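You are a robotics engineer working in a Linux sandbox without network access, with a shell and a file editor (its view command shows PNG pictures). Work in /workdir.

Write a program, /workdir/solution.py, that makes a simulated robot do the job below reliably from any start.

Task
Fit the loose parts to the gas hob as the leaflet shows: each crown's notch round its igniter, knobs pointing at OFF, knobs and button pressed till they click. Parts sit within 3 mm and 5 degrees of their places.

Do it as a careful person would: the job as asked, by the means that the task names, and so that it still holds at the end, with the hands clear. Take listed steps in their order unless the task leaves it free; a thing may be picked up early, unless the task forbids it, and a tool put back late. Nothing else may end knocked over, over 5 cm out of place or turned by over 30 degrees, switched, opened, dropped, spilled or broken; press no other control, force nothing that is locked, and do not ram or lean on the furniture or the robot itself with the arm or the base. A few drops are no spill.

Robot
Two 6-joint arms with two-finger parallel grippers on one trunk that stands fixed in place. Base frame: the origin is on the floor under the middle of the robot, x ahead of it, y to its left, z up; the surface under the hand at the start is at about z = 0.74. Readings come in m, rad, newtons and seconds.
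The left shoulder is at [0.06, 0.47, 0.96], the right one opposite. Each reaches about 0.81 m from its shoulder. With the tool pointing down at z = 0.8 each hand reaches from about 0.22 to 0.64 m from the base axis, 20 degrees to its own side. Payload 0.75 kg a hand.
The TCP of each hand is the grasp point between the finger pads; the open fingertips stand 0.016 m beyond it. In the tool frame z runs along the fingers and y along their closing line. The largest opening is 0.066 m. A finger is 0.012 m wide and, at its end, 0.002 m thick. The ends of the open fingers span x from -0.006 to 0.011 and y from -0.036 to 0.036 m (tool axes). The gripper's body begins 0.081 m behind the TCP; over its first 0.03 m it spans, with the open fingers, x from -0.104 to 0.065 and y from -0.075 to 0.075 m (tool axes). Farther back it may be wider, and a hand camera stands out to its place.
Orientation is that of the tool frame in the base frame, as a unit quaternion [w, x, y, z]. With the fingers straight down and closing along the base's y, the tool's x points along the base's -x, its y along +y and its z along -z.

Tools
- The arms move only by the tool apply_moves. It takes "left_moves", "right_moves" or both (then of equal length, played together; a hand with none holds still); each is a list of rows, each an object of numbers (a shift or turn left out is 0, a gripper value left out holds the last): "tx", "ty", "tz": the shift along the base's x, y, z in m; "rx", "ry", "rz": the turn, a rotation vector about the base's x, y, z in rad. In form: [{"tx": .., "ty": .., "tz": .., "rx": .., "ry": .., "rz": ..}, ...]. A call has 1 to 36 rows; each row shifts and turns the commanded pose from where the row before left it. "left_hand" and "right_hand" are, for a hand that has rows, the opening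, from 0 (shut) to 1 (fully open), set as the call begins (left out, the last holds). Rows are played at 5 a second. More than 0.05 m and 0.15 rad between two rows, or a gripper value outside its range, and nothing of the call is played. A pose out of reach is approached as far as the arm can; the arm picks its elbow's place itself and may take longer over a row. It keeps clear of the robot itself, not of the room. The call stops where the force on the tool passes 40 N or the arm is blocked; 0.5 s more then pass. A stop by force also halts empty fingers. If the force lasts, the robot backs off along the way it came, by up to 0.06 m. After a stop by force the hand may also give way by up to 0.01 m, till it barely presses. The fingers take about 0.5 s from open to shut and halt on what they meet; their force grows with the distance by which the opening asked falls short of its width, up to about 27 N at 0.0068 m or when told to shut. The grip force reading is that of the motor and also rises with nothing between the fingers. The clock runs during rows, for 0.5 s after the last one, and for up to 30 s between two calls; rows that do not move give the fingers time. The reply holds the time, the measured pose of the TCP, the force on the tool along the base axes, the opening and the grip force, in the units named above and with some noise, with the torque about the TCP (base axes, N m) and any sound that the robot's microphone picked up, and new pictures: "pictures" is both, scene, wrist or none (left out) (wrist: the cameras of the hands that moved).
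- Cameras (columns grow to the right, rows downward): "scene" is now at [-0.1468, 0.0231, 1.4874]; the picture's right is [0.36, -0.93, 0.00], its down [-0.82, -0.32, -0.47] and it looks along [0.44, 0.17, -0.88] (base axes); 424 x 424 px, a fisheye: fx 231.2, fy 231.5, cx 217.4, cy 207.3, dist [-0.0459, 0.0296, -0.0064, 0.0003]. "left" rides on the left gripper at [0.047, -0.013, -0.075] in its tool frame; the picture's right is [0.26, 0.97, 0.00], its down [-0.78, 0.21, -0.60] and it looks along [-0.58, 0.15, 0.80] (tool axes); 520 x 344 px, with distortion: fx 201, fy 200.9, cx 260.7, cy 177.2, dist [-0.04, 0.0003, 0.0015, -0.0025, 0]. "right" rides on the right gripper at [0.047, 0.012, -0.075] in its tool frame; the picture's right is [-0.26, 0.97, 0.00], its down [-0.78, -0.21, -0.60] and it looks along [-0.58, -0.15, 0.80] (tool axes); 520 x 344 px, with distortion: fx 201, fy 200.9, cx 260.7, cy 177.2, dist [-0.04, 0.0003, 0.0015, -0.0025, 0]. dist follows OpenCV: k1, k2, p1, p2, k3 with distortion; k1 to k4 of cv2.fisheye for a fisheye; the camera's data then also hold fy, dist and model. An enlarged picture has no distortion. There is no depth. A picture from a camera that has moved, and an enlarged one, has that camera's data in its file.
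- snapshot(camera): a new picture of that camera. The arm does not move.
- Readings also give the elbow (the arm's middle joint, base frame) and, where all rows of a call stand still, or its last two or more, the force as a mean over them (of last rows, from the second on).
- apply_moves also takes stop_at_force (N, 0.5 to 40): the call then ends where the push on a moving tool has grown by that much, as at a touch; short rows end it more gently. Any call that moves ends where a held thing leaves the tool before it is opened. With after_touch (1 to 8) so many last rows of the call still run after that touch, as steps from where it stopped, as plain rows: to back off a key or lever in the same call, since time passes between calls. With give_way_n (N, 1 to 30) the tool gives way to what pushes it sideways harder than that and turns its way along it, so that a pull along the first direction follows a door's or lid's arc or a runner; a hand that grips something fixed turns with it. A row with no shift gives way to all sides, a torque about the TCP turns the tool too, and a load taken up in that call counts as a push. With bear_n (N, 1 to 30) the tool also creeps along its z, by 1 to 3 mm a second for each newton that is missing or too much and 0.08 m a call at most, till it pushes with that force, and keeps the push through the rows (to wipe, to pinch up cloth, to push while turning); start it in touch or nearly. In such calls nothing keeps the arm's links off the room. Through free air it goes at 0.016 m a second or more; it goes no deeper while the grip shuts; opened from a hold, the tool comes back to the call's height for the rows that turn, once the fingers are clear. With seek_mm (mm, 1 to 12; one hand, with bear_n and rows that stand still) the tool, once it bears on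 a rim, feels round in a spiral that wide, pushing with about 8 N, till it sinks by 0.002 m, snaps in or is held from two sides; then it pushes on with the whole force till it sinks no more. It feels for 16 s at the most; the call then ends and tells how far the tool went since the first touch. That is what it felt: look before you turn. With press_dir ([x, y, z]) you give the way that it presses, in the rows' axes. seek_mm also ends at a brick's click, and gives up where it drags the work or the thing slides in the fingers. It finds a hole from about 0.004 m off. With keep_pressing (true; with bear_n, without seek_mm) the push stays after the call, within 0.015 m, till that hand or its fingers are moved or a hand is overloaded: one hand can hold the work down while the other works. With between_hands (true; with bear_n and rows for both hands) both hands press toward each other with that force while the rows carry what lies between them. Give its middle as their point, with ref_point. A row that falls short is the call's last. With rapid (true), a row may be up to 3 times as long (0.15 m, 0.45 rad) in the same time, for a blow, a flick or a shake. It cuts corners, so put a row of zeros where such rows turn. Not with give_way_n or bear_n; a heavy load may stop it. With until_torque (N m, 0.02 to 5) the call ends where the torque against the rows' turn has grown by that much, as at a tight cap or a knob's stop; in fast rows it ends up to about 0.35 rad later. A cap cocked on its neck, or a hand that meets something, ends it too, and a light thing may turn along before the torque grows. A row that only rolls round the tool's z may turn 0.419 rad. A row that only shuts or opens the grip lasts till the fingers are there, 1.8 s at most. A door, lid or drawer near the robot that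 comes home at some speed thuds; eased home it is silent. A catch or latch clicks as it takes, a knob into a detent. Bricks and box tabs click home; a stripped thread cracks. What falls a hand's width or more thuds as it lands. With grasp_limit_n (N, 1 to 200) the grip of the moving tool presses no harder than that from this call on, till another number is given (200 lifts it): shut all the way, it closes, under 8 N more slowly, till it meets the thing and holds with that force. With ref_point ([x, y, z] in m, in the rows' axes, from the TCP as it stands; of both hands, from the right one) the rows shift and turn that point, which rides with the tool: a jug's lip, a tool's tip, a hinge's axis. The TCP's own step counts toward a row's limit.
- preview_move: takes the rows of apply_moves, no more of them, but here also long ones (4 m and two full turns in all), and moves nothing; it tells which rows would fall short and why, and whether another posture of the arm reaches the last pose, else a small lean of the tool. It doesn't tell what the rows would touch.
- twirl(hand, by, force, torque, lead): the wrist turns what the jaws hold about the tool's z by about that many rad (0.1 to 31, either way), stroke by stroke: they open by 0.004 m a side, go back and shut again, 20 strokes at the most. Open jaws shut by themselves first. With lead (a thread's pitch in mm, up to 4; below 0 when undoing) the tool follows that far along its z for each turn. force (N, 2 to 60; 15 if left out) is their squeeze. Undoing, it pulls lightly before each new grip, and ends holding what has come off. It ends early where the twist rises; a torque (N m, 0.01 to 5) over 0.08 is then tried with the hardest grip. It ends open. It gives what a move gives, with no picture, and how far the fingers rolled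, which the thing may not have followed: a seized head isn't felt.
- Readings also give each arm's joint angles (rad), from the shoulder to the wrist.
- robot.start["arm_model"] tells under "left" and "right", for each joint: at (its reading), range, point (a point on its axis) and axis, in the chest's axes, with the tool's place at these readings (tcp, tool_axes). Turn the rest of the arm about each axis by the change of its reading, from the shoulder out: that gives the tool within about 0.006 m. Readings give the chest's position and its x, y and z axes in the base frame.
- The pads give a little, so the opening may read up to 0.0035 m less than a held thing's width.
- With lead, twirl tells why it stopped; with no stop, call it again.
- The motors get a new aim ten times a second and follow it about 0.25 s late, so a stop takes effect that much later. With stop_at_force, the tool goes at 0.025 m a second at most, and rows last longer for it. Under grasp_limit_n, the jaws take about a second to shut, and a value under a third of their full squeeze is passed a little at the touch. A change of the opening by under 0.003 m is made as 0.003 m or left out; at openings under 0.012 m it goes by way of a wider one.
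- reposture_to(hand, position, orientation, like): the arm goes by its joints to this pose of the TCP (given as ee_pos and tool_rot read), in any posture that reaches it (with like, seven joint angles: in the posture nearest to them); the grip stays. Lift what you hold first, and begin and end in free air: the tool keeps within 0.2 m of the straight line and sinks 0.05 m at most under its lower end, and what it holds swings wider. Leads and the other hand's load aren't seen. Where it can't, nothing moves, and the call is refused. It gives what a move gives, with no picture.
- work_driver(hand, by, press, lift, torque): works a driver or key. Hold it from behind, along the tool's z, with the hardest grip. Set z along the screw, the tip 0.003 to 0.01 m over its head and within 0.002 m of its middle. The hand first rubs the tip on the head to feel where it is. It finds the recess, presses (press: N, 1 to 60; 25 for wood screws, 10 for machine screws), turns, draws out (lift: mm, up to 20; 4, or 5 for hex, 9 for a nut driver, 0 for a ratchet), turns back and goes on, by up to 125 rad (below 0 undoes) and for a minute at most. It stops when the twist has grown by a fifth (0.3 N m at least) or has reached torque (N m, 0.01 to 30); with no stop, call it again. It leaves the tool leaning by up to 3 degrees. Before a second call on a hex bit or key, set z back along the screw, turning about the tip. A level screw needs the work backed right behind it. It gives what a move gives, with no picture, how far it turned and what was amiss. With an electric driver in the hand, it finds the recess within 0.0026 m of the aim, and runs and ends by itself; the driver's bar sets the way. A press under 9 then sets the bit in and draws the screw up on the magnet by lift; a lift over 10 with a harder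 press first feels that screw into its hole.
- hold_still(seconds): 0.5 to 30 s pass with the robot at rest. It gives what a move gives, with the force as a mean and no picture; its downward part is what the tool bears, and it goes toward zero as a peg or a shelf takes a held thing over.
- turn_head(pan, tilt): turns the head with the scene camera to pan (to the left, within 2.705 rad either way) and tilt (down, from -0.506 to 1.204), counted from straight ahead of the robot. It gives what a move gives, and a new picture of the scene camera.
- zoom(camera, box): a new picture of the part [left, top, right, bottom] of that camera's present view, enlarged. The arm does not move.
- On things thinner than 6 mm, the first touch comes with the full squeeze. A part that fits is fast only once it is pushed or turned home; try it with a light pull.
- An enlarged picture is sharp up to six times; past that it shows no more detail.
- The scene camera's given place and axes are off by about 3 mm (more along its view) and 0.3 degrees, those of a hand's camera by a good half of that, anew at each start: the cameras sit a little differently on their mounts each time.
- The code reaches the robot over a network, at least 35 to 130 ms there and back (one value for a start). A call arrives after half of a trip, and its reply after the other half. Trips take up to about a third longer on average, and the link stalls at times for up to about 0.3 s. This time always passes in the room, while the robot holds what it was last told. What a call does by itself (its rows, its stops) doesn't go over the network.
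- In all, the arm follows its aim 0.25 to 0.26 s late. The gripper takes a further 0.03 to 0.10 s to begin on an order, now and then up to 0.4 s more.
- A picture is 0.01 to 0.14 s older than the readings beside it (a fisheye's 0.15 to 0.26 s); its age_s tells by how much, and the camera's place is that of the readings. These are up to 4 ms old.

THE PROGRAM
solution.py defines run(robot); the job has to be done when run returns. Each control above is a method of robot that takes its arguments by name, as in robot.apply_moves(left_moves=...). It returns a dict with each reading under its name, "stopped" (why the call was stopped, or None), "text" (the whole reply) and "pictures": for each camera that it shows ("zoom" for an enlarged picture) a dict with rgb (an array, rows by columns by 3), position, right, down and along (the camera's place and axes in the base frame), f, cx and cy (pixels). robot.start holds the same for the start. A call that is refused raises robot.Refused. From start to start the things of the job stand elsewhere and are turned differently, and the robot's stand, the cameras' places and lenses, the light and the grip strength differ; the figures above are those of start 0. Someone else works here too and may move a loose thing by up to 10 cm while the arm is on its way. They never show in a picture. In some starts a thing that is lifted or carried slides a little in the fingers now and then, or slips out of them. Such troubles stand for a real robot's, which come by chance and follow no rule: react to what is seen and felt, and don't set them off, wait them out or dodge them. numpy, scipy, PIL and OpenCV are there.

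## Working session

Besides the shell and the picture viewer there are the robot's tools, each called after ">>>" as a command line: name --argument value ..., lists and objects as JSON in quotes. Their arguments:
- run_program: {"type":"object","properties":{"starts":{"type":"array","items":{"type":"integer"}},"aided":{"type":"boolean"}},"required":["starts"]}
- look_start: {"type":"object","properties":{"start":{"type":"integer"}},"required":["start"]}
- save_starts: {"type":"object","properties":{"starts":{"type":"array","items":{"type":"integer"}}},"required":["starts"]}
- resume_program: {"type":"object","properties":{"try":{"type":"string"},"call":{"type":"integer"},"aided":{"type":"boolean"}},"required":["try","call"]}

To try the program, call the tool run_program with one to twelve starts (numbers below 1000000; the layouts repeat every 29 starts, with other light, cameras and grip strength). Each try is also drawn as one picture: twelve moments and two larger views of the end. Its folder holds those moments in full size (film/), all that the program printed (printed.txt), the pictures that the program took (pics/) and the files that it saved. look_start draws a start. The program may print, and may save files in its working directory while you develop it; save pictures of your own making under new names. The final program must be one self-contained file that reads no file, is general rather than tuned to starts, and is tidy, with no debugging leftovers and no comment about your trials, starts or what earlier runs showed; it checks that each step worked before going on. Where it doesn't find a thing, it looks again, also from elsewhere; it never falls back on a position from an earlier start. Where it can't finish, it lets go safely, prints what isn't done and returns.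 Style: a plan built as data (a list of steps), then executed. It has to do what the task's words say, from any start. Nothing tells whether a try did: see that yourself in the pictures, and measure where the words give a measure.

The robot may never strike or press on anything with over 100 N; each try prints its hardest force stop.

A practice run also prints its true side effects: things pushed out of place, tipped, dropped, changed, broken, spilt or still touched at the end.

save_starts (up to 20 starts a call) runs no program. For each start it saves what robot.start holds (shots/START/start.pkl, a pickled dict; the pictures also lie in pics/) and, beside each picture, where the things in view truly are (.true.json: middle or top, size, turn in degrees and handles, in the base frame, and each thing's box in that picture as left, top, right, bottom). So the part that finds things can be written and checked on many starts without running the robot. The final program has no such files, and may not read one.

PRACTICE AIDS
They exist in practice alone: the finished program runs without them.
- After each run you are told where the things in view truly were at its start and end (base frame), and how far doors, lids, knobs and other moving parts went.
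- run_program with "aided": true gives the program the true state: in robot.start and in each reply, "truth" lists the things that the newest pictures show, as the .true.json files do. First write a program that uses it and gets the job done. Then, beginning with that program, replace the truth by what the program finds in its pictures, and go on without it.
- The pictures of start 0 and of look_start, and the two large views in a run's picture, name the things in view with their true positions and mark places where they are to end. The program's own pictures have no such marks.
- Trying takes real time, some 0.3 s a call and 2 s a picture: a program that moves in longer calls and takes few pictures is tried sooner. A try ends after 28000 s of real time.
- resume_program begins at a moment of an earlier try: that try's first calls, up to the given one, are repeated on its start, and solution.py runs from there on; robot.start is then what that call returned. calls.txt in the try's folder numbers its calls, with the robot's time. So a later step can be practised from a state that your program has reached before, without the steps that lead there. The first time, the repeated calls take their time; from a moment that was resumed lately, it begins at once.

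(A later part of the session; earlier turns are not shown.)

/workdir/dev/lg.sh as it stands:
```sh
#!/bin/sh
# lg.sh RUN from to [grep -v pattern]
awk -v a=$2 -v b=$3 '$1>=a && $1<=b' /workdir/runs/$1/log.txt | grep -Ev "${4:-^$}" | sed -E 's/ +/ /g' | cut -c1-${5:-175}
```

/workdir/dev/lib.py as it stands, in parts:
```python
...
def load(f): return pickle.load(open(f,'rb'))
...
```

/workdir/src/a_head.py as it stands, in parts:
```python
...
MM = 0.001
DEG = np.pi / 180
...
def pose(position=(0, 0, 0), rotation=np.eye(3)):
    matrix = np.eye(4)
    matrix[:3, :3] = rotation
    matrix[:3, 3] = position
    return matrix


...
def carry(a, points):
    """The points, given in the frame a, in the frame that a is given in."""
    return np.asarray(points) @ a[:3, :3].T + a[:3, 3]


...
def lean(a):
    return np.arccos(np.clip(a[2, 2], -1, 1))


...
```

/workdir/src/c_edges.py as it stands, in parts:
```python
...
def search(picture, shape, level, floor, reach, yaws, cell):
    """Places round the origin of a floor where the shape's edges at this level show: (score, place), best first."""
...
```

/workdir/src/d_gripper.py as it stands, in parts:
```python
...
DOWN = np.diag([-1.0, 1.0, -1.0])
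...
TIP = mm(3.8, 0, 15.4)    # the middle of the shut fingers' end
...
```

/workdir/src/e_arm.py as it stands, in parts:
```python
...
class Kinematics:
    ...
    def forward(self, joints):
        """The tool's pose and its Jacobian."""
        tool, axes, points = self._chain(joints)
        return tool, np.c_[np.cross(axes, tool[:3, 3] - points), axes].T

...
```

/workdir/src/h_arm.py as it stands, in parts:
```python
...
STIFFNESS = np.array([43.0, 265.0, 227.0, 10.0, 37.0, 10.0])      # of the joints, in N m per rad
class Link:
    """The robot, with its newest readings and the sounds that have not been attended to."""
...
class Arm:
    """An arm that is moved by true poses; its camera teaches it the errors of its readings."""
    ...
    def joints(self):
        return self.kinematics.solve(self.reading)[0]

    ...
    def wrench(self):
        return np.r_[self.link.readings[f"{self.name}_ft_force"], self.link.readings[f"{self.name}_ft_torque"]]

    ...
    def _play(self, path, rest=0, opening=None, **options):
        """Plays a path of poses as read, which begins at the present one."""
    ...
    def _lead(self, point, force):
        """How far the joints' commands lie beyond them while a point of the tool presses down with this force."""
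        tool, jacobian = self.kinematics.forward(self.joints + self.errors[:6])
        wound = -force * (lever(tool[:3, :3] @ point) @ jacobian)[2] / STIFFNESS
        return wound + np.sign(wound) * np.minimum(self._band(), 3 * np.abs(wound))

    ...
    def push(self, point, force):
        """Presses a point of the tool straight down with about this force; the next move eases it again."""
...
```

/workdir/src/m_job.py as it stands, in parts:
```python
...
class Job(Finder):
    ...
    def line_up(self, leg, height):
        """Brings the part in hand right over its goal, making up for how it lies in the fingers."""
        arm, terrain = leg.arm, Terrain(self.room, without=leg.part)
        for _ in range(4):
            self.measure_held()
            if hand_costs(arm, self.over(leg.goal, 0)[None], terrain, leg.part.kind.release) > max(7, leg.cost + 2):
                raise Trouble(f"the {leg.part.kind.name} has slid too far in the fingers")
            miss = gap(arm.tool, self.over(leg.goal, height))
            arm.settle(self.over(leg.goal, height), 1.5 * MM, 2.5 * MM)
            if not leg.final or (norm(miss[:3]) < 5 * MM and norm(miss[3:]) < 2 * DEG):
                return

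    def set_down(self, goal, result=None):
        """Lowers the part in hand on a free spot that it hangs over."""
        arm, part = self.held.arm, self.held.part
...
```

```bash
cd /workdir; sh dev/lg.sh 040_start22 700 870 'fit |steer|settle|line |MEASURE.*True True|ACT find' 190 | head -70
```

```text
 700 HELD spark button slid [-1.8 0.7 0.5 -0.6 -0.4 0.3] at [-49.5 -195.7 840.7] yaw 45.2 tilt 1.3
 705 HELD spark button slid [0.2 -0.1 -0.3 0.4 0.1 -0.1] at [-55.4 -194.1 814.6] yaw 44.9 tilt 0.4
 713 STOPPED apply_moves stopped in row 3 (left hand): it sank and bears again, or is held from two sides; the commanded pose is now the measured one
 713 SEEK [-0.0 -0.2 -4.9 0.4 0.2 -0.4] [ 6. -7. 4.]
 715 HELD spark button slid [0.0 0.0 -0.0 -0.2 0.0 0.1] at [-54.0 -195.7 796.6] yaw 44.6 tilt 0.4
 715 INSERTED spark button True [1.0 -0.8 -0.6 -0.3 0.3 -0.4]
 717 grip 30.0 -> 29.6 [0.7 -0.2 0.3 0.0 -0.3 0.0]
 719 cross left [0.431 0.068 0.867] miss [0.4 -2.1 7.4 1.4 -1.3 -0.1]
 721 CHECK spark button press [-0.0 0.3 0.2 0.4 0.0] 
 721 ACT press_home
 721 LEG left spark button from [-55.0 -194.7 3.9 -0.3 -0.3 44.8] to [-55.0 -194.7 3.9 -0.3 -0.3 44.8] final cost 0.2 tilt 8 q [0.84 0.78 1.2 0.01 0.98 0.05]
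 722 cross left [0.426 0.059 0.874] miss [0.2 -2.8 2.0 -0.8 1.5 0.2]
 731 grip 0.0 -> 0.0 [-0.1 -0.6 -0.8 -0.0 -0.1 0.0]
 736 push 10 [-0.2 1.3 -1.1 0.8 -0.1 -0.7] [-11. 10. 12.]
 737 push 15 [-20.6 14.3 -19.5 4.3 4.8 -0.7] [ 2. -2. 12.]
 739 cross left [0.43 0.068 0.867] miss [1.2 -0.9 0.5 1.3 -0.7 0.1]
 740 MEASURE spark button False True at [-54.9 -195.0 797.1] yaw 44.6 tilt 0.5
 741 cross left [0.392 0.043 0.854] miss [-2.6 -2.2 5.0 2.7 2.5 0.5]
 742 MEASURE spark button False True at [-54.9 -195.0 797.1] yaw 44.6 tilt 0.5
 743 cross left [0.437 0.069 0.867] miss [1.2 -0.4 0.1 2.4 0.7 0.9]
 744 MEASURE spark button False True at [-54.9 -195.0 797.1] yaw 44.6 tilt 0.5
 744 TROUBLE the spark button isn't where it was
 745 cross left [0.417 0.091 0.946] miss [0.3 1.8 -14.0 1.2 1.5 0.0]
 747 cross left [0.411 0.087 0.862] miss [-2.6 -0.4 3.3 -0.2 0.1 0.2]
 749 ADOPT 2 sightings -> [('toppled spark button', '[-69.3 -195.7 1.8 -14.9 -15.6 -44.9]')]
 749 LEG left toppled spark button from [-69.3 -195.7 1.8 -14.9 -15.6 -44.9] to [-120.4 -15.6 7.8 20.1 -75.1 25.3] relay cost 2.6 tilt 7 q [ 0.81 0.87 1.04 0.15 1.21 -0.06]
 750 cross left [0.424 0.059 0.871] miss [-1.3 2.0 -5.2 1.2 2.1 -0.2]
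 767 grip 0.0 -> 16.0 [2.8 2.5 -0.8 0.4 -0.1 0.3]
 769 cross left [0.352 0.228 0.842] miss [-2.1 -1.3 10.9 2.3 -0.6 -0.5]
 771 HELD toppled spark button slid [1.6 -0.0 0.5 0.2 -1.4 -0.9] OnSide at [-129.5 -20.3 842.2] yaw 29.1 tilt 80.5
 779 grip 30.0 -> 29.6 [-0.9 0.5 -0.5 -0.1 0.4 0.3]
 780 LEG left spark button from [-128.0 -20.0 0.0 0.0 0.0 30.0] to [-55.0 -195.0 3.7 0.0 0.0 -44.8] final cost 0.6 tilt 8 q [ 0.73 0.36 2. -0.17 0.71 1.39]
 781 cross left [0.352 0.228 0.87 ] miss [-1.4 1.3 -1.1 0.4 0.4 0.6]
 782 MEASURE spark button False True at [-128.0 -20.0 793.5] yaw 29.8 tilt 0.0
 782 TROUBLE the spark button isn't where it was
 783 cross left [0.392 0.243 0.946] miss [1.7 -1.3 0.4 -0.3 1.0 0.9]
 785 cross left [0.385 0.223 0.856] miss [-0.5 1.7 -4.0 0.0 0.9 0.1]
 786 ADOPT 2 sightings -> [('toppled spark button', '[-131.4 -23.3 0.0 0.0 0.0 -0.0]')]
 786 LEG left toppled spark button from [-131.4 -23.3 0.0 0.0 0.0 -0.0] to [-84.2 -36.1 8.5 10.3 -78.1 37.9] relay cost 2.7 tilt 30 q [0.59 0.69 1.51 0.18 1.42 0.26]
 787 cross left [0.384 0.218 0.86 ] miss [0.6 1.6 -5.1 0.4 0.3 -0.4]
 798 grip 0.0 -> 16.8 [-0.3 0.2 0.1 -0.0 0.1 -0.1]
 800 cross left [0.388 0.207 0.841] miss [0.4 -0.6 3.6 1.3 -0.0 -0.6]
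 802 HELD toppled spark button slid [-0.7 0.5 0.8 -0.1 -0.2 -0.2] OnHead at [-88.7 -38.7 836.5] yaw 43.9 tilt 78.4
 810 grip 30.0 -> 29.6 [-0.2 -0.6 -0.6 -0.3 0.1 -0.0]
 812 cross left [0.423 0.223 0.862] miss [-0.8 1.5 -0.2 0.2 1.0 0.7]
 814 LEG left toppled spark button from [-93.1 -42.7 -1.3 0.4 -4.2 30.1] to [-119.2 -40.0 7.8 0.0 -77.0 0.0] relay cost 3.3 tilt 6 q [0.6 0.51 1.74 0.14 0.9 1.05]
 815 cross left [0.401 0.214 0.868] miss [0.6 -1.3 -0.6 0.3 0.2 -0.1]
 828 grip 0.0 -> 16.8 [0.6 0.1 0.1 -0.1 -0.1 0.5]
 830 cross left [0.349 0.21 0.842] miss [3.2 -0.7 3.3 0.3 0.0 -1.1]
 832 HELD toppled spark button slid [-0.2 0.3 0.6 0.1 -0.1 0.1] OnSide at [-123.1 -40.4 836.1] yaw -1.9 tilt 77.3
 840 grip 30.0 -> 29.6 [0.0 0.0 -0.0 -0.1 0.2 0.1]
 841 LEG left spark button from [-128.0 -40.0 0.0 0.0 0.0 0.0] to [-55.0 -195.0 3.7 0.0 0.0 60.2] final cost 0.6 tilt 8 q [ 0.65 0.39 1.95 0.21 0.72 -1.32]
 842 TEXT left hand out of reach, approached as far as the arm can: row 15 (row 15: joint 6 at its end (1 is at the shoulder); short by 0.003 m and 0.07 rad)
 843 TEXT left hand out of reach, approached as far as the arm can: row 3 (row 3: joint 6 at its end (1 is at the shoulder); short by 0.009 m and 0.052 rad)
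 846 TROUBLE the left arm didn't get through
 846 LEG left spark button from [-128.0 -40.0 0.0 0.0 0.0 0.0] to [-55.0 -195.0 3.7 0.0 0.0 60.2] final cost 0.6 tilt 8 q [ 0.65 0.39 1.95 0.21 0.72 -1.32]
 847 cross left [0.358 0.215 0.87 ] miss [-5.7 2.5 -4.0 0.6 1.6 0.1]
 859 grip 0.0 -> 16.8 [-0.3 -0.4 -0.2 -0.1 0.1 -0.1]
 861 cross left [0.432 0.053 0.851] miss [-0.6 0.7 -3.4 1.7 -0.2 -0.4]
 863 HELD spark button slid [-2.0 0.6 0.9 -0.4 -0.5 0.2] at [-53.6 -194.7 834.4] yaw 59.5 tilt 1.8
 868 HELD spark button slid [0.3 -0.1 -0.3 0.2 0.3 -0.0] at [-54.9 -193.7 815.9] yaw 60.2 tilt 0.3
```

```bash
cd /workdir; sh dev/lg.sh 040_start22 729 738 'fit ' 190; sh dev/lg.sh 040_start22 838 847 'fit ' 260; grep -n "reposture" runs/040_start22/calls.txt; python3 - <<'EOF'
import glob,re,numpy as np
n=0
for f in sorted(glob.glob('runs/03[3-9]*/log.txt')+glob.glob('runs/04*/log.txt')):
    for l in open(f):
        m=re.search(r'(\d+)\s+push (\d+) \[(.*?)\] \[(.*)\]',l)
        if m:
            n+=1; v=np.array(m[3].split(),float)
            if np.hypot(v[0],v[1])>4.5: print(f.split('/')[1],m[1],m[2],v,m[4])
print(n)
EOF
grep -c "didn't get through" runs/03[3-9]*/log.txt | grep -v ":0"; grep -c reposture runs/03[3-9]*/calls.txt | grep -v ":0"
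```

```text
 729 MEASURE spark button True True at [-54.9 -195.0 797.1] yaw 44.6 tilt 0.5
 730 settle True [-0.3 0.1 1.5 0.2 0.4 0.1] F [-4. 4. 2.] n 1
 731 grip 0.0 -> 0.0 [-0.1 -0.6 -0.8 -0.0 -0.1 0.0]
 732 steer [0.3 -0.8 -0.2] dz 0.0 F [-1. 2. 2.]
 733 steer [-1.2 1.5 0.1] dz -3.5 F [ 2. -2. 3.]
 734 steer [-2.0 2.5 -1.0] dz -3.5 F [ 3. -2. 11.]
 735 steer [-1.5 2.3 2.7] dz -2.7 F [-1. 2. 16.]
 736 push 10 [-0.2 1.3 -1.1 0.8 -0.1 -0.7] [-11. 10. 12.]
 737 push 15 [-20.6 14.3 -19.5 4.3 4.8 -0.7] [ 2. -2. 12.]
 738 line [-1.3 1.0 -2.1 0.4 0.6 0.1] F [ 2. -1. -7.] n 1
 838 steer [0.3 -0.2 0.4] dz -3.5 F [-3. 5. 6.]
 839 line [0.2 -0.4 0.0 -0.1 -0.3 -0.1] F [-2. 4. 4.] n 1
 840 grip 30.0 -> 29.6 [0.0 0.0 -0.0 -0.1 0.2 0.1]
 841 line [0.3 -0.1 -1.6 0.2 0.1 -0.0] F [ 2. -5. -10.] n 1
 841 LEG left spark button from [-128.0 -40.0 0.0 0.0 0.0 0.0] to [-55.0 -195.0 3.7 0.0 0.0 60.2] final cost 0.6 tilt 8 q [ 0.65 0.39 1.95 0.21 0.72 -1.32]
 842 TEXT left hand out of reach, approached as far as the arm can: row 15 (row 15: joint 6 at its end (1 is at the shoulder); short by 0.003 m and 0.07 rad)
 843 TEXT left hand out of reach, approached as far as the arm can: row 3 (row 3: joint 6 at its end (1 is at the shoulder); short by 0.009 m and 0.052 rad)
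 846 TROUBLE the left arm didn't get through
 846 LEG left spark button from [-128.0 -40.0 0.0 0.0 0.0 0.0] to [-55.0 -195.0 3.7 0.0 0.0 60.2] final cost 0.6 tilt 8 q [ 0.65 0.39 1.95 0.21 0.72 -1.32]
 847 cross left [0.358 0.215 0.87 ] miss [-5.7 2.5 -4.0 0.6 1.6 0.1]
846:846 1391.5 s reposture_to
033_start58 914 10 [-4.2  4.3 -1.1  1.2  1.4  0.2] 10. -9. 16.
035_start74 755 15 [-2.2  5.4 -0.2  2.   0.1 -1.3]  4. -8. 15.
035_start74 830 10 [-5.3  3.6 -0.5  1.1  1.4  0.3]  8. -7. 18.
035_start78 860 15 [-4.1  9.6 -1.1  2.9  0.8 -0.7]   7. -14.  20.
035_start80 794 15 [-2.6  3.7 -1.4  1.2  1.1 -0.2]  6. -9. 17.
035_start82 763 15 [-2.3  4.4 -1.2  1.6  0.7 -0.3]   5. -10.  18.
036_start87 855 10 [-4.   4.7 -0.2  1.2  1.2  0.4]  6. -6. 14.
036_start88 851 10 [-1.5  4.5 -0.4  1.4  0.3 -0.4]   5. -11.  17.
036_start90 641 10 [-3.8  3.6 -0.5  1.3  1.2  0.5]  2. -2. 12.
036_start91 654 15 [-5.5  5.6 -0.5  1.3  1.8  0.7]  4. -5. 16.
036_start91 744 15 [-3.2  3.8 -1.3  1.4  0.8  0. ]  11. -14.  20.
036_start91 851 15 [-5.3 -4.6 -0.7 -0.1  2.8 -1.9]  9.  7. 21.
036_start94 708 10 [-4.1  5.5 -0.5  1.8  1.3  0.6]  2. -3. 14.
036_start95 845 20 [-4.8  2.3 -0.3 -0.4  2.6  2.6] 10. -3. 23.
037_start101 957 15 [-5.1  4.1 -1.5  1.   1.7  0.9]  12. -10.  16.
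037_start102 920 15 [-5.   5.6 -1.4  1.2  1.8  0.7]  2. -2. 22.
037_start102 938 10 [-7.1  7.2 -1.9  1.4  2.1  0.7]  7. -6. 18.
037_start109 781 10 [-5.6  4.1 -1.3  1.3  1.6  0.9]  7. -6. 15.
039_start110 916 10 [-5.4  7.8 -3.5  1.7  1.6  0.5]  4. -5. 16.
039_start113 747 15 [-2.2  4.7 -1.   1.7  0.5 -0.3]  1. -3. 15.
039_start113 828 10 [-2.9  3.9 -0.4  1.   1.  -0.2]  4. -5. 13.
039_start115 867 15 [-5.1  4.2 -1.5  1.1  1.8 -0. ]  6. -6. 17.
039_start117 879 15 [-4.7  6.5 -1.3  1.8  1.3 -0.6]  5. -6. 17.
040_start22 654 15 [-3.4  3.6 -1.2  1.4  0.9 -0.6]  5. -4. 18.
040_start22 737 15 [-20.6  14.3 -19.5   4.3   4.8  -0.7]  2. -2. 12.
427
runs/037_start98/log.txt:1
```

```bash
cd /workdir; grep "HOB" runs/040_start22/log.txt | cut -c1-400; cat > dev/x_push.py <<'EOF'


def run(robot):
    import pickle, types
    np.set_printoptions(precision=2, suppress=True, linewidth=200)
    now = robot.start
    fake = types.SimpleNamespace(start=pickle.load(open('/workdir/shots/22/start.pkl', 'rb')), Refused=robot.Refused, apply_moves=robot.apply_moves, hold_still=robot.hold_still)
    link = Link(fake); arm = Arm(link, 'left'); link.readings = now
    arm.errors[:9] = ERR
    q0, t0 = arm.joints, carry(arm.tool, TIP)
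    def show(tag):
        J = arm.kinematics.forward(arm.joints)[1]
        print(tag, 'dq deg', (arm.joints - q0) / DEG, 'tip', (carry(arm.tool, TIP) - t0) / MM, 'tau', -arm.wrench @ J, 'F', arm.wrench[:3].round(0), link.sounds)
    show('start'); print('q', q0, 'tilt', lean(arm.tool @ pose(rotation=DOWN)) / DEG)
    for f in (10, 15, 20, 25):
        print('   wound', arm._lead(TIP, f) / DEG, 'felt', -arm.wrench @ arm.kinematics.forward(arm.joints)[1] / STIFFNESS / DEG)
        arm.push(TIP, f); show(f)
        if link.sounds: break
EOF
```

```text
  32  HOB [0.4842 0.2505 0.7855] 0.18 None leaflet [258.1 -64.1 -45.5 0.0 0.0 -4.5] [(array([ 0.005,  0.   ,  0.002, -0.016,  0.023,  0.007, -0.001, -0.001, -0.   ]), np.float64(0.98)), (array([ 0.001, -0.002, -0.004,  0.02 , -0.008, -0.024, -0.003, -0.   ,  0.   ]), np.float64(0.95))]
```

```bash
cd /workdir; cat > dev/mkx.sh <<'EOF'
#!/bin/sh
# mkx.sh extra.py -> src without hooks plus an ad hoc run()
cd /workdir; cat src/[a-z]_*.py $1 > solution.py
EOF
echo "ERR = np.array([ 0.005,  0.   ,  0.002, -0.016,  0.023,  0.007, -0.001, -0.001, -0.   ])" >> dev/x_push.py; sh dev/mkx.sh dev/x_push.py
```

```text
(no output)
```

>>> resume_program --try "040_start22" --call 735

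```text
start 22: the program ran to its end; ended at 1208 s after 3 calls; force stops 0; side effects: gh button is still touched; picture: runs/041_start22/film.png
truly, at the start (base frame, m): medium burner crown middle [0.604, -0.082, 0.751], turned 178.0 degrees; medium burner cap middle [0.49, -0.367, 0.746], turned -99.0 degrees; pan support middle [0.42, 0.595, 0.763], turned -73.0 degrees; medium burner crown middle [0.337, -0.095, 0.751], turned 124.0 degrees; medium burner cap middle [0.638, -0.179, 0.746], turned -18.0 degrees; pan support middle [0.674, 0.658, 0.763], turned -112.0 degrees; small burner crown middle [0.471, -0.046, 0.751], turned -23.0 degrees; small burner cap middle [0.483, -0.136, 0.746], turned -160.0 degrees; pan support middle [0.462, 0.783, 0.763], turned 176.0 degrees; hob knob middle [0.371, -0.219, 0.752], turned 20.0 degrees; hob knob middle [0.387, -0.35, 0.752], turned -43.0 degrees; hob knob middle [0.542, -0.241, 0.752], turned -8.0 degrees; spark button cap middle [0.313, -0.205, 0.748], turned 105.0 degrees; gas hob middle [0.49, 0.25, 0.773], turned -90.0 degrees
truly, at the end (base frame, m): pan support middle [0.42, 0.595, 0.763], turned -73.0 degrees; medium burner crown middle [0.52, -0.014, 0.751], turned 41.0 degrees; medium burner cap middle [0.638, -0.179, 0.746], turned -18.0 degrees; pan support middle [0.674, 0.658, 0.763], turned -112.0 degrees; small burner crown middle [0.402, 0.311, 0.798], turned -89.0 degrees; small burner cap middle [0.402, 0.311, 0.81], turned 95.0 degrees; pan support middle [0.462, 0.783, 0.763], turned 176.0 degrees; hob knob middle [0.356, 0.011, 0.752], turned 63.0 degrees; hob knob middle [0.352, 0.055, 0.801], turned -91.0 degrees; hob knob middle [0.542, -0.241, 0.752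], turned -8.0 degrees; gas hob middle [0.49, 0.25, 0.773], turned -90.0 degrees; gas hob leaflet middle [0.841, 0.174, 0.873], turned -96.0 degrees
start dq deg [0. 0. 0. 0. 0. 0.] tip [0. 0. 0.] tau [ 0.19  8.2   3.67  0.07 -0.59  0.01] F [-1.  2. 16.] []
q [0.84 0.76 1.2  0.01 1.01 0.05] tilt 8.059665240623971
   wound [0.   1.98 0.99 0.12 0.46 0.  ] felt [ 0.25  1.77  0.93  0.38 -0.92  0.05]
10 dq deg [ 0.01 -0.01  0.05 -0.03  0.12 -0.34] tip [-0.4   0.56 -0.18] tau [ 0.38  6.24  2.56  0.19 -0.41  0.03] F [-2.  3. 12.] []
   wound [0.   2.57 1.38 0.16 0.65 0.  ] felt [ 0.51  1.35  0.65  1.06 -0.63  0.18]
15 dq deg [ 0.15  0.22 -0.1  -0.64  0.8  -0.28] tip [-1.46  2.66 -1.87] tau [-1.22  9.79  6.08 -0.48  1.15  0.02] F [ 0. -3. 17.] []
   wound [0.   3.16 1.74 0.41 0.77 0.02] felt [-1.63  2.12  1.54 -2.77  1.79  0.1 ]
20 dq deg [-0.24  0.34 -0.3   1.06  0.56 -0.21] tip [-1.67  0.14 -1.88] tau [ 1.82 15.73  7.24  0.74 -0.39  0.17] F [-1.  7. 30.] ['snap']
```

```bash
cd /workdir; python3 - <<'EOF'
s=open('dev/x_push.py').read()
a=s.index("    for f in (10, 15"); b=s.index("ERR = ")
s=s[:a]+'''    for _ in range(4):
        arm._play([arm.reading], rest=3); show('rest')
    lead = arm.joints.copy()
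    for j, size in ((0, 0.7), (3, 1.2), (4, 1.0), (2, 0.4), (1, 0.4)):
        for sign in (1, -1, -1, 1):
            q, tau = arm.joints, -arm.wrench @ arm.kinematics.forward(arm.joints)[1]
            d = np.eye(6)[j] * sign * size * DEG
            arm._play([arm.kinematics.forward(lead + d * k)[0] for k in (0, 0.5, 1)], rest=3); lead = lead + d
            dq, dtau = arm.joints - q, -arm.wrench @ arm.kinematics.forward(arm.joints)[1] - tau
            print('j', j, sign * size, 'dq', dq / DEG, 'dtau', dtau, 'K %.0f' % (dtau[j] / (d[j] - dq[j])), link.sounds)
'''+s[b:]
open('dev/x_push2.py','w').write(s)
EOF
sh dev/mkx.sh dev/x_push2.py
```

```text
(no output)
```

>>> resume_program --try "040_start22" --call 735

```text
start 22: the program ran to its end; ended at 1239 s after 24 calls; force stops 0; side effects: gh button is still touched; picture: runs/042_start22/film.png
truly, at the start (base frame, m): medium burner crown middle [0.604, -0.082, 0.751], turned 178.0 degrees; medium burner cap middle [0.49, -0.367, 0.746], turned -99.0 degrees; pan support middle [0.42, 0.595, 0.763], turned -73.0 degrees; medium burner crown middle [0.337, -0.095, 0.751], turned 124.0 degrees; medium burner cap middle [0.638, -0.179, 0.746], turned -18.0 degrees; pan support middle [0.674, 0.658, 0.763], turned -112.0 degrees; small burner crown middle [0.471, -0.046, 0.751], turned -23.0 degrees; small burner cap middle [0.483, -0.136, 0.746], turned -160.0 degrees; pan support middle [0.462, 0.783, 0.763], turned 176.0 degrees; hob knob middle [0.371, -0.219, 0.752], turned 20.0 degrees; hob knob middle [0.387, -0.35, 0.752], turned -43.0 degrees; hob knob middle [0.542, -0.241, 0.752], turned -8.0 degrees; spark button cap middle [0.313, -0.205, 0.748], turned 105.0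 degrees; gas hob middle [0.49, 0.25, 0.773], turned -90.0 degrees
truly, at the end (base frame, m): pan support middle [0.42, 0.595, 0.763], turned -73.0 degrees; medium burner crown middle [0.52, -0.014, 0.751], turned 41.0 degrees; medium burner cap middle [0.638, -0.179, 0.746], turned -18.0 degrees; small burner crown middle [0.402, 0.31, 0.798], turned -89.0 degrees; small burner cap middle [0.402, 0.311, 0.81], turned 95.0 degrees; pan support middle [0.462, 0.783, 0.763], turned 176.0 degrees; hob knob middle [0.356, 0.011, 0.752], turned 63.0 degrees; hob knob middle [0.352, 0.055, 0.801], turned -91.0 degrees; hob knob middle [0.542, -0.241, 0.752], turned -8.0 degrees; spark button cap middle [0.436, 0.054, 0.798], turned 147.0 degrees; gas hob middle [0.49, 0.25, 0.773], turned -90.0 degrees; gas hob leaflet middle [0.841, 0.174, 0.873], turned -96.0 degrees
0.    0.01 -0.03] tip [ 0.2  0.1 -0. ] tau [-0.17  6.87  2.2  -0.04 -1.23 -0.  ] F [-4.  4. 15.] []
rest dq deg [-0.02  0.02 -0.02  0.   -0.   -0.03] tip [ 0.2  0.1 -0.1] tau [ 0.11  6.78  1.9   0.08 -1.43  0.04] F [-4.  5. 15.] []
rest dq deg [-0.03  0.03 -0.04  0.01  0.01 -0.03] tip [ 0.3  0.1 -0.1] tau [-0.09  6.63  1.74  0.04 -1.5   0.04] F [-5.  5. 15.] []
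rest dq deg [-0.03  0.03 -0.04  0.01  0.01 -0.03] tip [ 0.3  0.1 -0.1] tau [ 0.1   6.41  1.89  0.07 -1.29  0.04] F [-4.  5. 14.] []
j 0 0.7 dq [ 0.14  0.02 -0.1  -0.27  0.17  0.26] dtau [ 0.57 -0.95 -2.09  0.12 -1.05 -0.02] K 58 []
j 0 -0.7 dq [-0.16 -0.07  0.16  0.4  -0.23 -0.35] dtau [-0.07  0.75  0.87 -0.07  0.32 -0.05] K 8 []
j 0 -0.7 dq [ 0.    0.1  -0.21 -0.06  0.27 -0.08] dtau [-0.83 -1.39 -1.58 -0.14 -0.63  0.09] K 68 []
j 0 0.7 dq [ 0.03  0.   -0.01 -0.01  0.    0.03] dtau [ 0.28  1.72  2.38 -0.03  1.03 -0.06] K 24 []
j 3 1.2 dq [-0.2  -0.08  0.18  0.65 -0.24  0.12] dtau [0.45 1.03 2.01 0.41 1.16 0.13] K 42 []
j 3 -1.2 dq [ 0.18 -0.01  0.01 -0.59 -0.02 -0.07] dtau [-0.58 -0.71 -2.08 -0.43 -1.41 -0.14] K 41 []
j 3 -1.2 dq [ 0.36  0.01 -0.   -1.18 -0.03 -0.08] dtau [-0.5  -1.62 -2.42 -0.2  -1.02 -0.01] K 534 []
j 3 1.2 dq [-0.26 -0.05  0.13  0.83 -0.17  0.08] dtau [0.69 1.48 2.82 0.44 1.47 0.1 ] K 67 []
j 4 1.0 dq [ 0.02  0.03 -0.08  0.1   0.26  0.12] dtau [-0.16 -0.12  2.31 -0.04  1.92 -0.01] K 149 []
j 4 -1.0 dq [-0.06  0.02 -0.04  0.13 -0.02 -0.12] dtau [ 0.15 -1.61 -4.44 -0.15 -2.87 -0.09] K 168 []
j 4 -1.0 dq [-0.06 -0.01 -0.03  0.1  -0.37 -0.26] dtau [-0.26  2.74  1.44  0.09 -0.14  0.1 ] K 12 []
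j 4 1.0 dq [ 0.06 -0.04  0.07 -0.19 -0.08  0.15] dtau [ 0.44  0.4   2.57 -0.1   1.96 -0.12] K 104 []
j 2 0.4 dq [-0.01 -0.07  0.24  0.12  0.04 -0.07] dtau [-0.39  0.27  0.7   0.15  0.47  0.14] K 245 []
j 2 -0.4 dq [ 0.02 -0.03  0.01 -0.    0.02  0.03] dtau [ 0.14 -2.48 -2.78 -0.17 -1.22 -0.08] K 384 []
j 2 -0.4 dq [-0.03  0.11 -0.25  0.    0.14 -0.03] dtau [ 0.29  1.16  0.4   0.17 -0.21  0.02] K -155 []
j 2 0.4 dq [-0.01 -0.04  0.12 -0.18 -0.14  0.07] dtau [ 0.27 -0.16  1.42  0.01  1.24 -0.01] K 293 []
j 1 0.4 dq [-0.04  0.01 -0.02  0.19  0.07 -0.13] dtau [-0.56 -0.42 -3.93 -0.03 -2.71  0.04] K -61 []
j 1 -0.4 dq [-0.   -0.07  0.12  0.11 -0.1   0.05] dtau [ 0.08 -0.82  0.36  0.05  0.61 -0.01] K 143 []
j 1 -0.4 dq [ 0.08  0.02 -0.05 -0.14  0.07  0.14] dtau [0.1  0.35 2.76 0.   1.81 0.01] K -48 []
j 1 0.4 dq [-0.01  0.02 -0.02  0.   -0.   -0.01] dtau [ 0.18  1.48  0.6  -0.14 -0.11 -0.08] K 224 []
```

```bash
cd /workdir; cat runs/042_start22/printed.txt
```

```text
start dq deg [0. 0. 0. 0. 0. 0.] tip [0. 0. 0.] tau [ 0.19  8.2   3.67  0.07 -0.59  0.01] F [-1.  2. 16.] []
q [0.84 0.76 1.2  0.01 1.01 0.05] tilt 8.059665240623971
rest dq deg [-0.02  0.01 -0.02  0.    0.01 -0.03] tip [ 0.2  0.1 -0. ] tau [-0.17  6.87  2.2  -0.04 -1.23 -0.  ] F [-4.  4. 15.] []
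rest dq deg [-0.02  0.02 -0.02  0.   -0.   -0.03] tip [ 0.2  0.1 -0.1] tau [ 0.11  6.78  1.9   0.08 -1.43  0.04] F [-4.  5. 15.] []
rest dq deg [-0.03  0.03 -0.04  0.01  0.01 -0.03] tip [ 0.3  0.1 -0.1] tau [-0.09  6.63  1.74  0.04 -1.5   0.04] F [-5.  5. 15.] []
rest dq deg [-0.03  0.03 -0.04  0.01  0.01 -0.03] tip [ 0.3  0.1 -0.1] tau [ 0.1   6.41  1.89  0.07 -1.29  0.04] F [-4.  5. 14.] []
j 0 0.7 dq [ 0.14  0.02 -0.1  -0.27  0.17  0.26] dtau [ 0.57 -0.95 -2.09  0.12 -1.05 -0.02] K 58 []
j 0 -0.7 dq [-0.16 -0.07  0.16  0.4  -0.23 -0.35] dtau [-0.07  0.75  0.87 -0.07  0.32 -0.05] K 8 []
j 0 -0.7 dq [ 0.    0.1  -0.21 -0.06  0.27 -0.08] dtau [-0.83 -1.39 -1.58 -0.14 -0.63  0.09] K 68 []
j 0 0.7 dq [ 0.03  0.   -0.01 -0.01  0.    0.03] dtau [ 0.28  1.72  2.38 -0.03  1.03 -0.06] K 24 []
j 3 1.2 dq [-0.2  -0.08  0.18  0.65 -0.24  0.12] dtau [0.45 1.03 2.01 0.41 1.16 0.13] K 42 []
j 3 -1.2 dq [ 0.18 -0.01  0.01 -0.59 -0.02 -0.07] dtau [-0.58 -0.71 -2.08 -0.43 -1.41 -0.14] K 41 []
j 3 -1.2 dq [ 0.36  0.01 -0.   -1.18 -0.03 -0.08] dtau [-0.5  -1.62 -2.42 -0.2  -1.02 -0.01] K 534 []
j 3 1.2 dq [-0.26 -0.05  0.13  0.83 -0.17  0.08] dtau [0.69 1.48 2.82 0.44 1.47 0.1 ] K 67 []
j 4 1.0 dq [ 0.02  0.03 -0.08  0.1   0.26  0.12] dtau [-0.16 -0.12  2.31 -0.04  1.92 -0.01] K 149 []
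j 4 -1.0 dq [-0.06  0.02 -0.04  0.13 -0.02 -0.12] dtau [ 0.15 -1.61 -4.44 -0.15 -2.87 -0.09] K 168 []
j 4 -1.0 dq [-0.06 -0.01 -0.03  0.1  -0.37 -0.26] dtau [-0.26  2.74  1.44  0.09 -0.14  0.1 ] K 12 []
j 4 1.0 dq [ 0.06 -0.04  0.07 -0.19 -0.08  0.15] dtau [ 0.44  0.4   2.57 -0.1   1.96 -0.12] K 104 []
j 2 0.4 dq [-0.01 -0.07  0.24  0.12  0.04 -0.07] dtau [-0.39  0.27  0.7   0.15  0.47  0.14] K 245 []
j 2 -0.4 dq [ 0.02 -0.03  0.01 -0.    0.02  0.03] dtau [ 0.14 -2.48 -2.78 -0.17 -1.22 -0.08] K 384 []
j 2 -0.4 dq [-0.03  0.11 -0.25  0.    0.14 -0.03] dtau [ 0.29  1.16  0.4   0.17 -0.21  0.02] K -155 []
j 2 0.4 dq [-0.01 -0.04  0.12 -0.18 -0.14  0.07] dtau [ 0.27 -0.16  1.42  0.01  1.24 -0.01] K 293 []
j 1 0.4 dq [-0.04  0.01 -0.02  0.19  0.07 -0.13] dtau [-0.56 -0.42 -3.93 -0.03 -2.71  0.04] K -61 []
j 1 -0.4 dq [-0.   -0.07  0.12  0.11 -0.1   0.05] dtau [ 0.08 -0.82  0.36  0.05  0.61 -0.01] K 143 []
j 1 -0.4 dq [ 0.08  0.02 -0.05 -0.14  0.07  0.14] dtau [0.1  0.35 2.76 0.   1.81 0.01] K -48 []
j 1 0.4 dq [-0.01  0.02 -0.02  0.   -0.   -0.01] dtau [ 0.18  1.48  0.6  -0.14 -0.11 -0.08] K 224 []
```

```bash
cd /workdir; ls; wc -l src/*; cat dev/mk.sh; cat dev/mkx.sh; cat dev/x_push2.py
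```

```text
dev
pics
runs
shots
solution.py
src
src_bak1
src_bak2
src_bak3
src_bak4
src_bak5
src_bak6
src_bak7
start0
tools
view
   126 src/a_head.py
    77 src/b_picture.py
   230 src/c_edges.py
    61 src/d_gripper.py
    54 src/e_arm.py
    68 src/f_hob.py
   411 src/g_parts.py
   290 src/h_arm.py
   297 src/i_room.py
    52 src/j_plan.py
    73 src/k_move.py
   243 src/l_find.py
   335 src/m_job.py
  2317 total
#!/bin/sh
# mk.sh            -> final solution.py ; mk.sh dbg [extra.py] -> with debug hooks
cd /workdir; cat src/[a-z]_*.py | python3 -c "import sys; open('solution.py','w').write(sys.stdin.read().rstrip()+'\n')"
if [ "$1" = dbg ]; then cat dev/hook.py $2 >> solution.py; fi
python3 -c "import ast; ast.parse(open('solution.py').read())"
#!/bin/sh
# mkx.sh extra.py -> src without hooks plus an ad hoc run()
cd /workdir; cat src/[a-z]_*.py $1 > solution.py


def run(robot):
    import pickle, types
    np.set_printoptions(precision=2, suppress=True, linewidth=200)
    now = robot.start
    fake = types.SimpleNamespace(start=pickle.load(open('/workdir/shots/22/start.pkl', 'rb')), Refused=robot.Refused, apply_moves=robot.apply_moves, hold_still=robot.hold_still)
    link = Link(fake); arm = Arm(link, 'left'); link.readings = now
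    arm.errors[:9] = ERR
    q0, t0 = arm.joints, carry(arm.tool, TIP)
    def show(tag):
        J = arm.kinematics.forward(arm.joints)[1]
        print(tag, 'dq deg', (arm.joints - q0) / DEG, 'tip', (carry(arm.tool, TIP) - t0) / MM, 'tau', -arm.wrench @ J, 'F', arm.wrench[:3].round(0), link.sounds)
    show('start'); print('q', q0, 'tilt', lean(arm.tool @ pose(rotation=DOWN)) / DEG)
    for _ in range(4):
        arm._play([arm.reading], rest=3); show('rest')
    lead = arm.joints.copy()
    for j, size in ((0, 0.7), (3, 1.2), (4, 1.0), (2, 0.4), (1, 0.4)):
        for sign in (1, -1, -1, 1):
            q, tau = arm.joints, -arm.wrench @ arm.kinematics.forward(arm.joints)[1]
            d = np.eye(6)[j] * sign * size * DEG
            arm._play([arm.kinematics.forward(lead + d * k)[0] for k in (0, 0.5, 1)], rest=3); lead = lead + d
            dq, dtau = arm.joints - q, -arm.wrench @ arm.kinematics.forward(arm.joints)[1] - tau
            print('j', j, sign * size, 'dq', dq / DEG, 'dtau', dtau, 'K %.0f' % (dtau[j] / (d[j] - dq[j])), link.sounds)
ERR = np.array([ 0.005,  0.   ,  0.002, -0.016,  0.023,  0.007, -0.001, -0.001, -0.   ])
```

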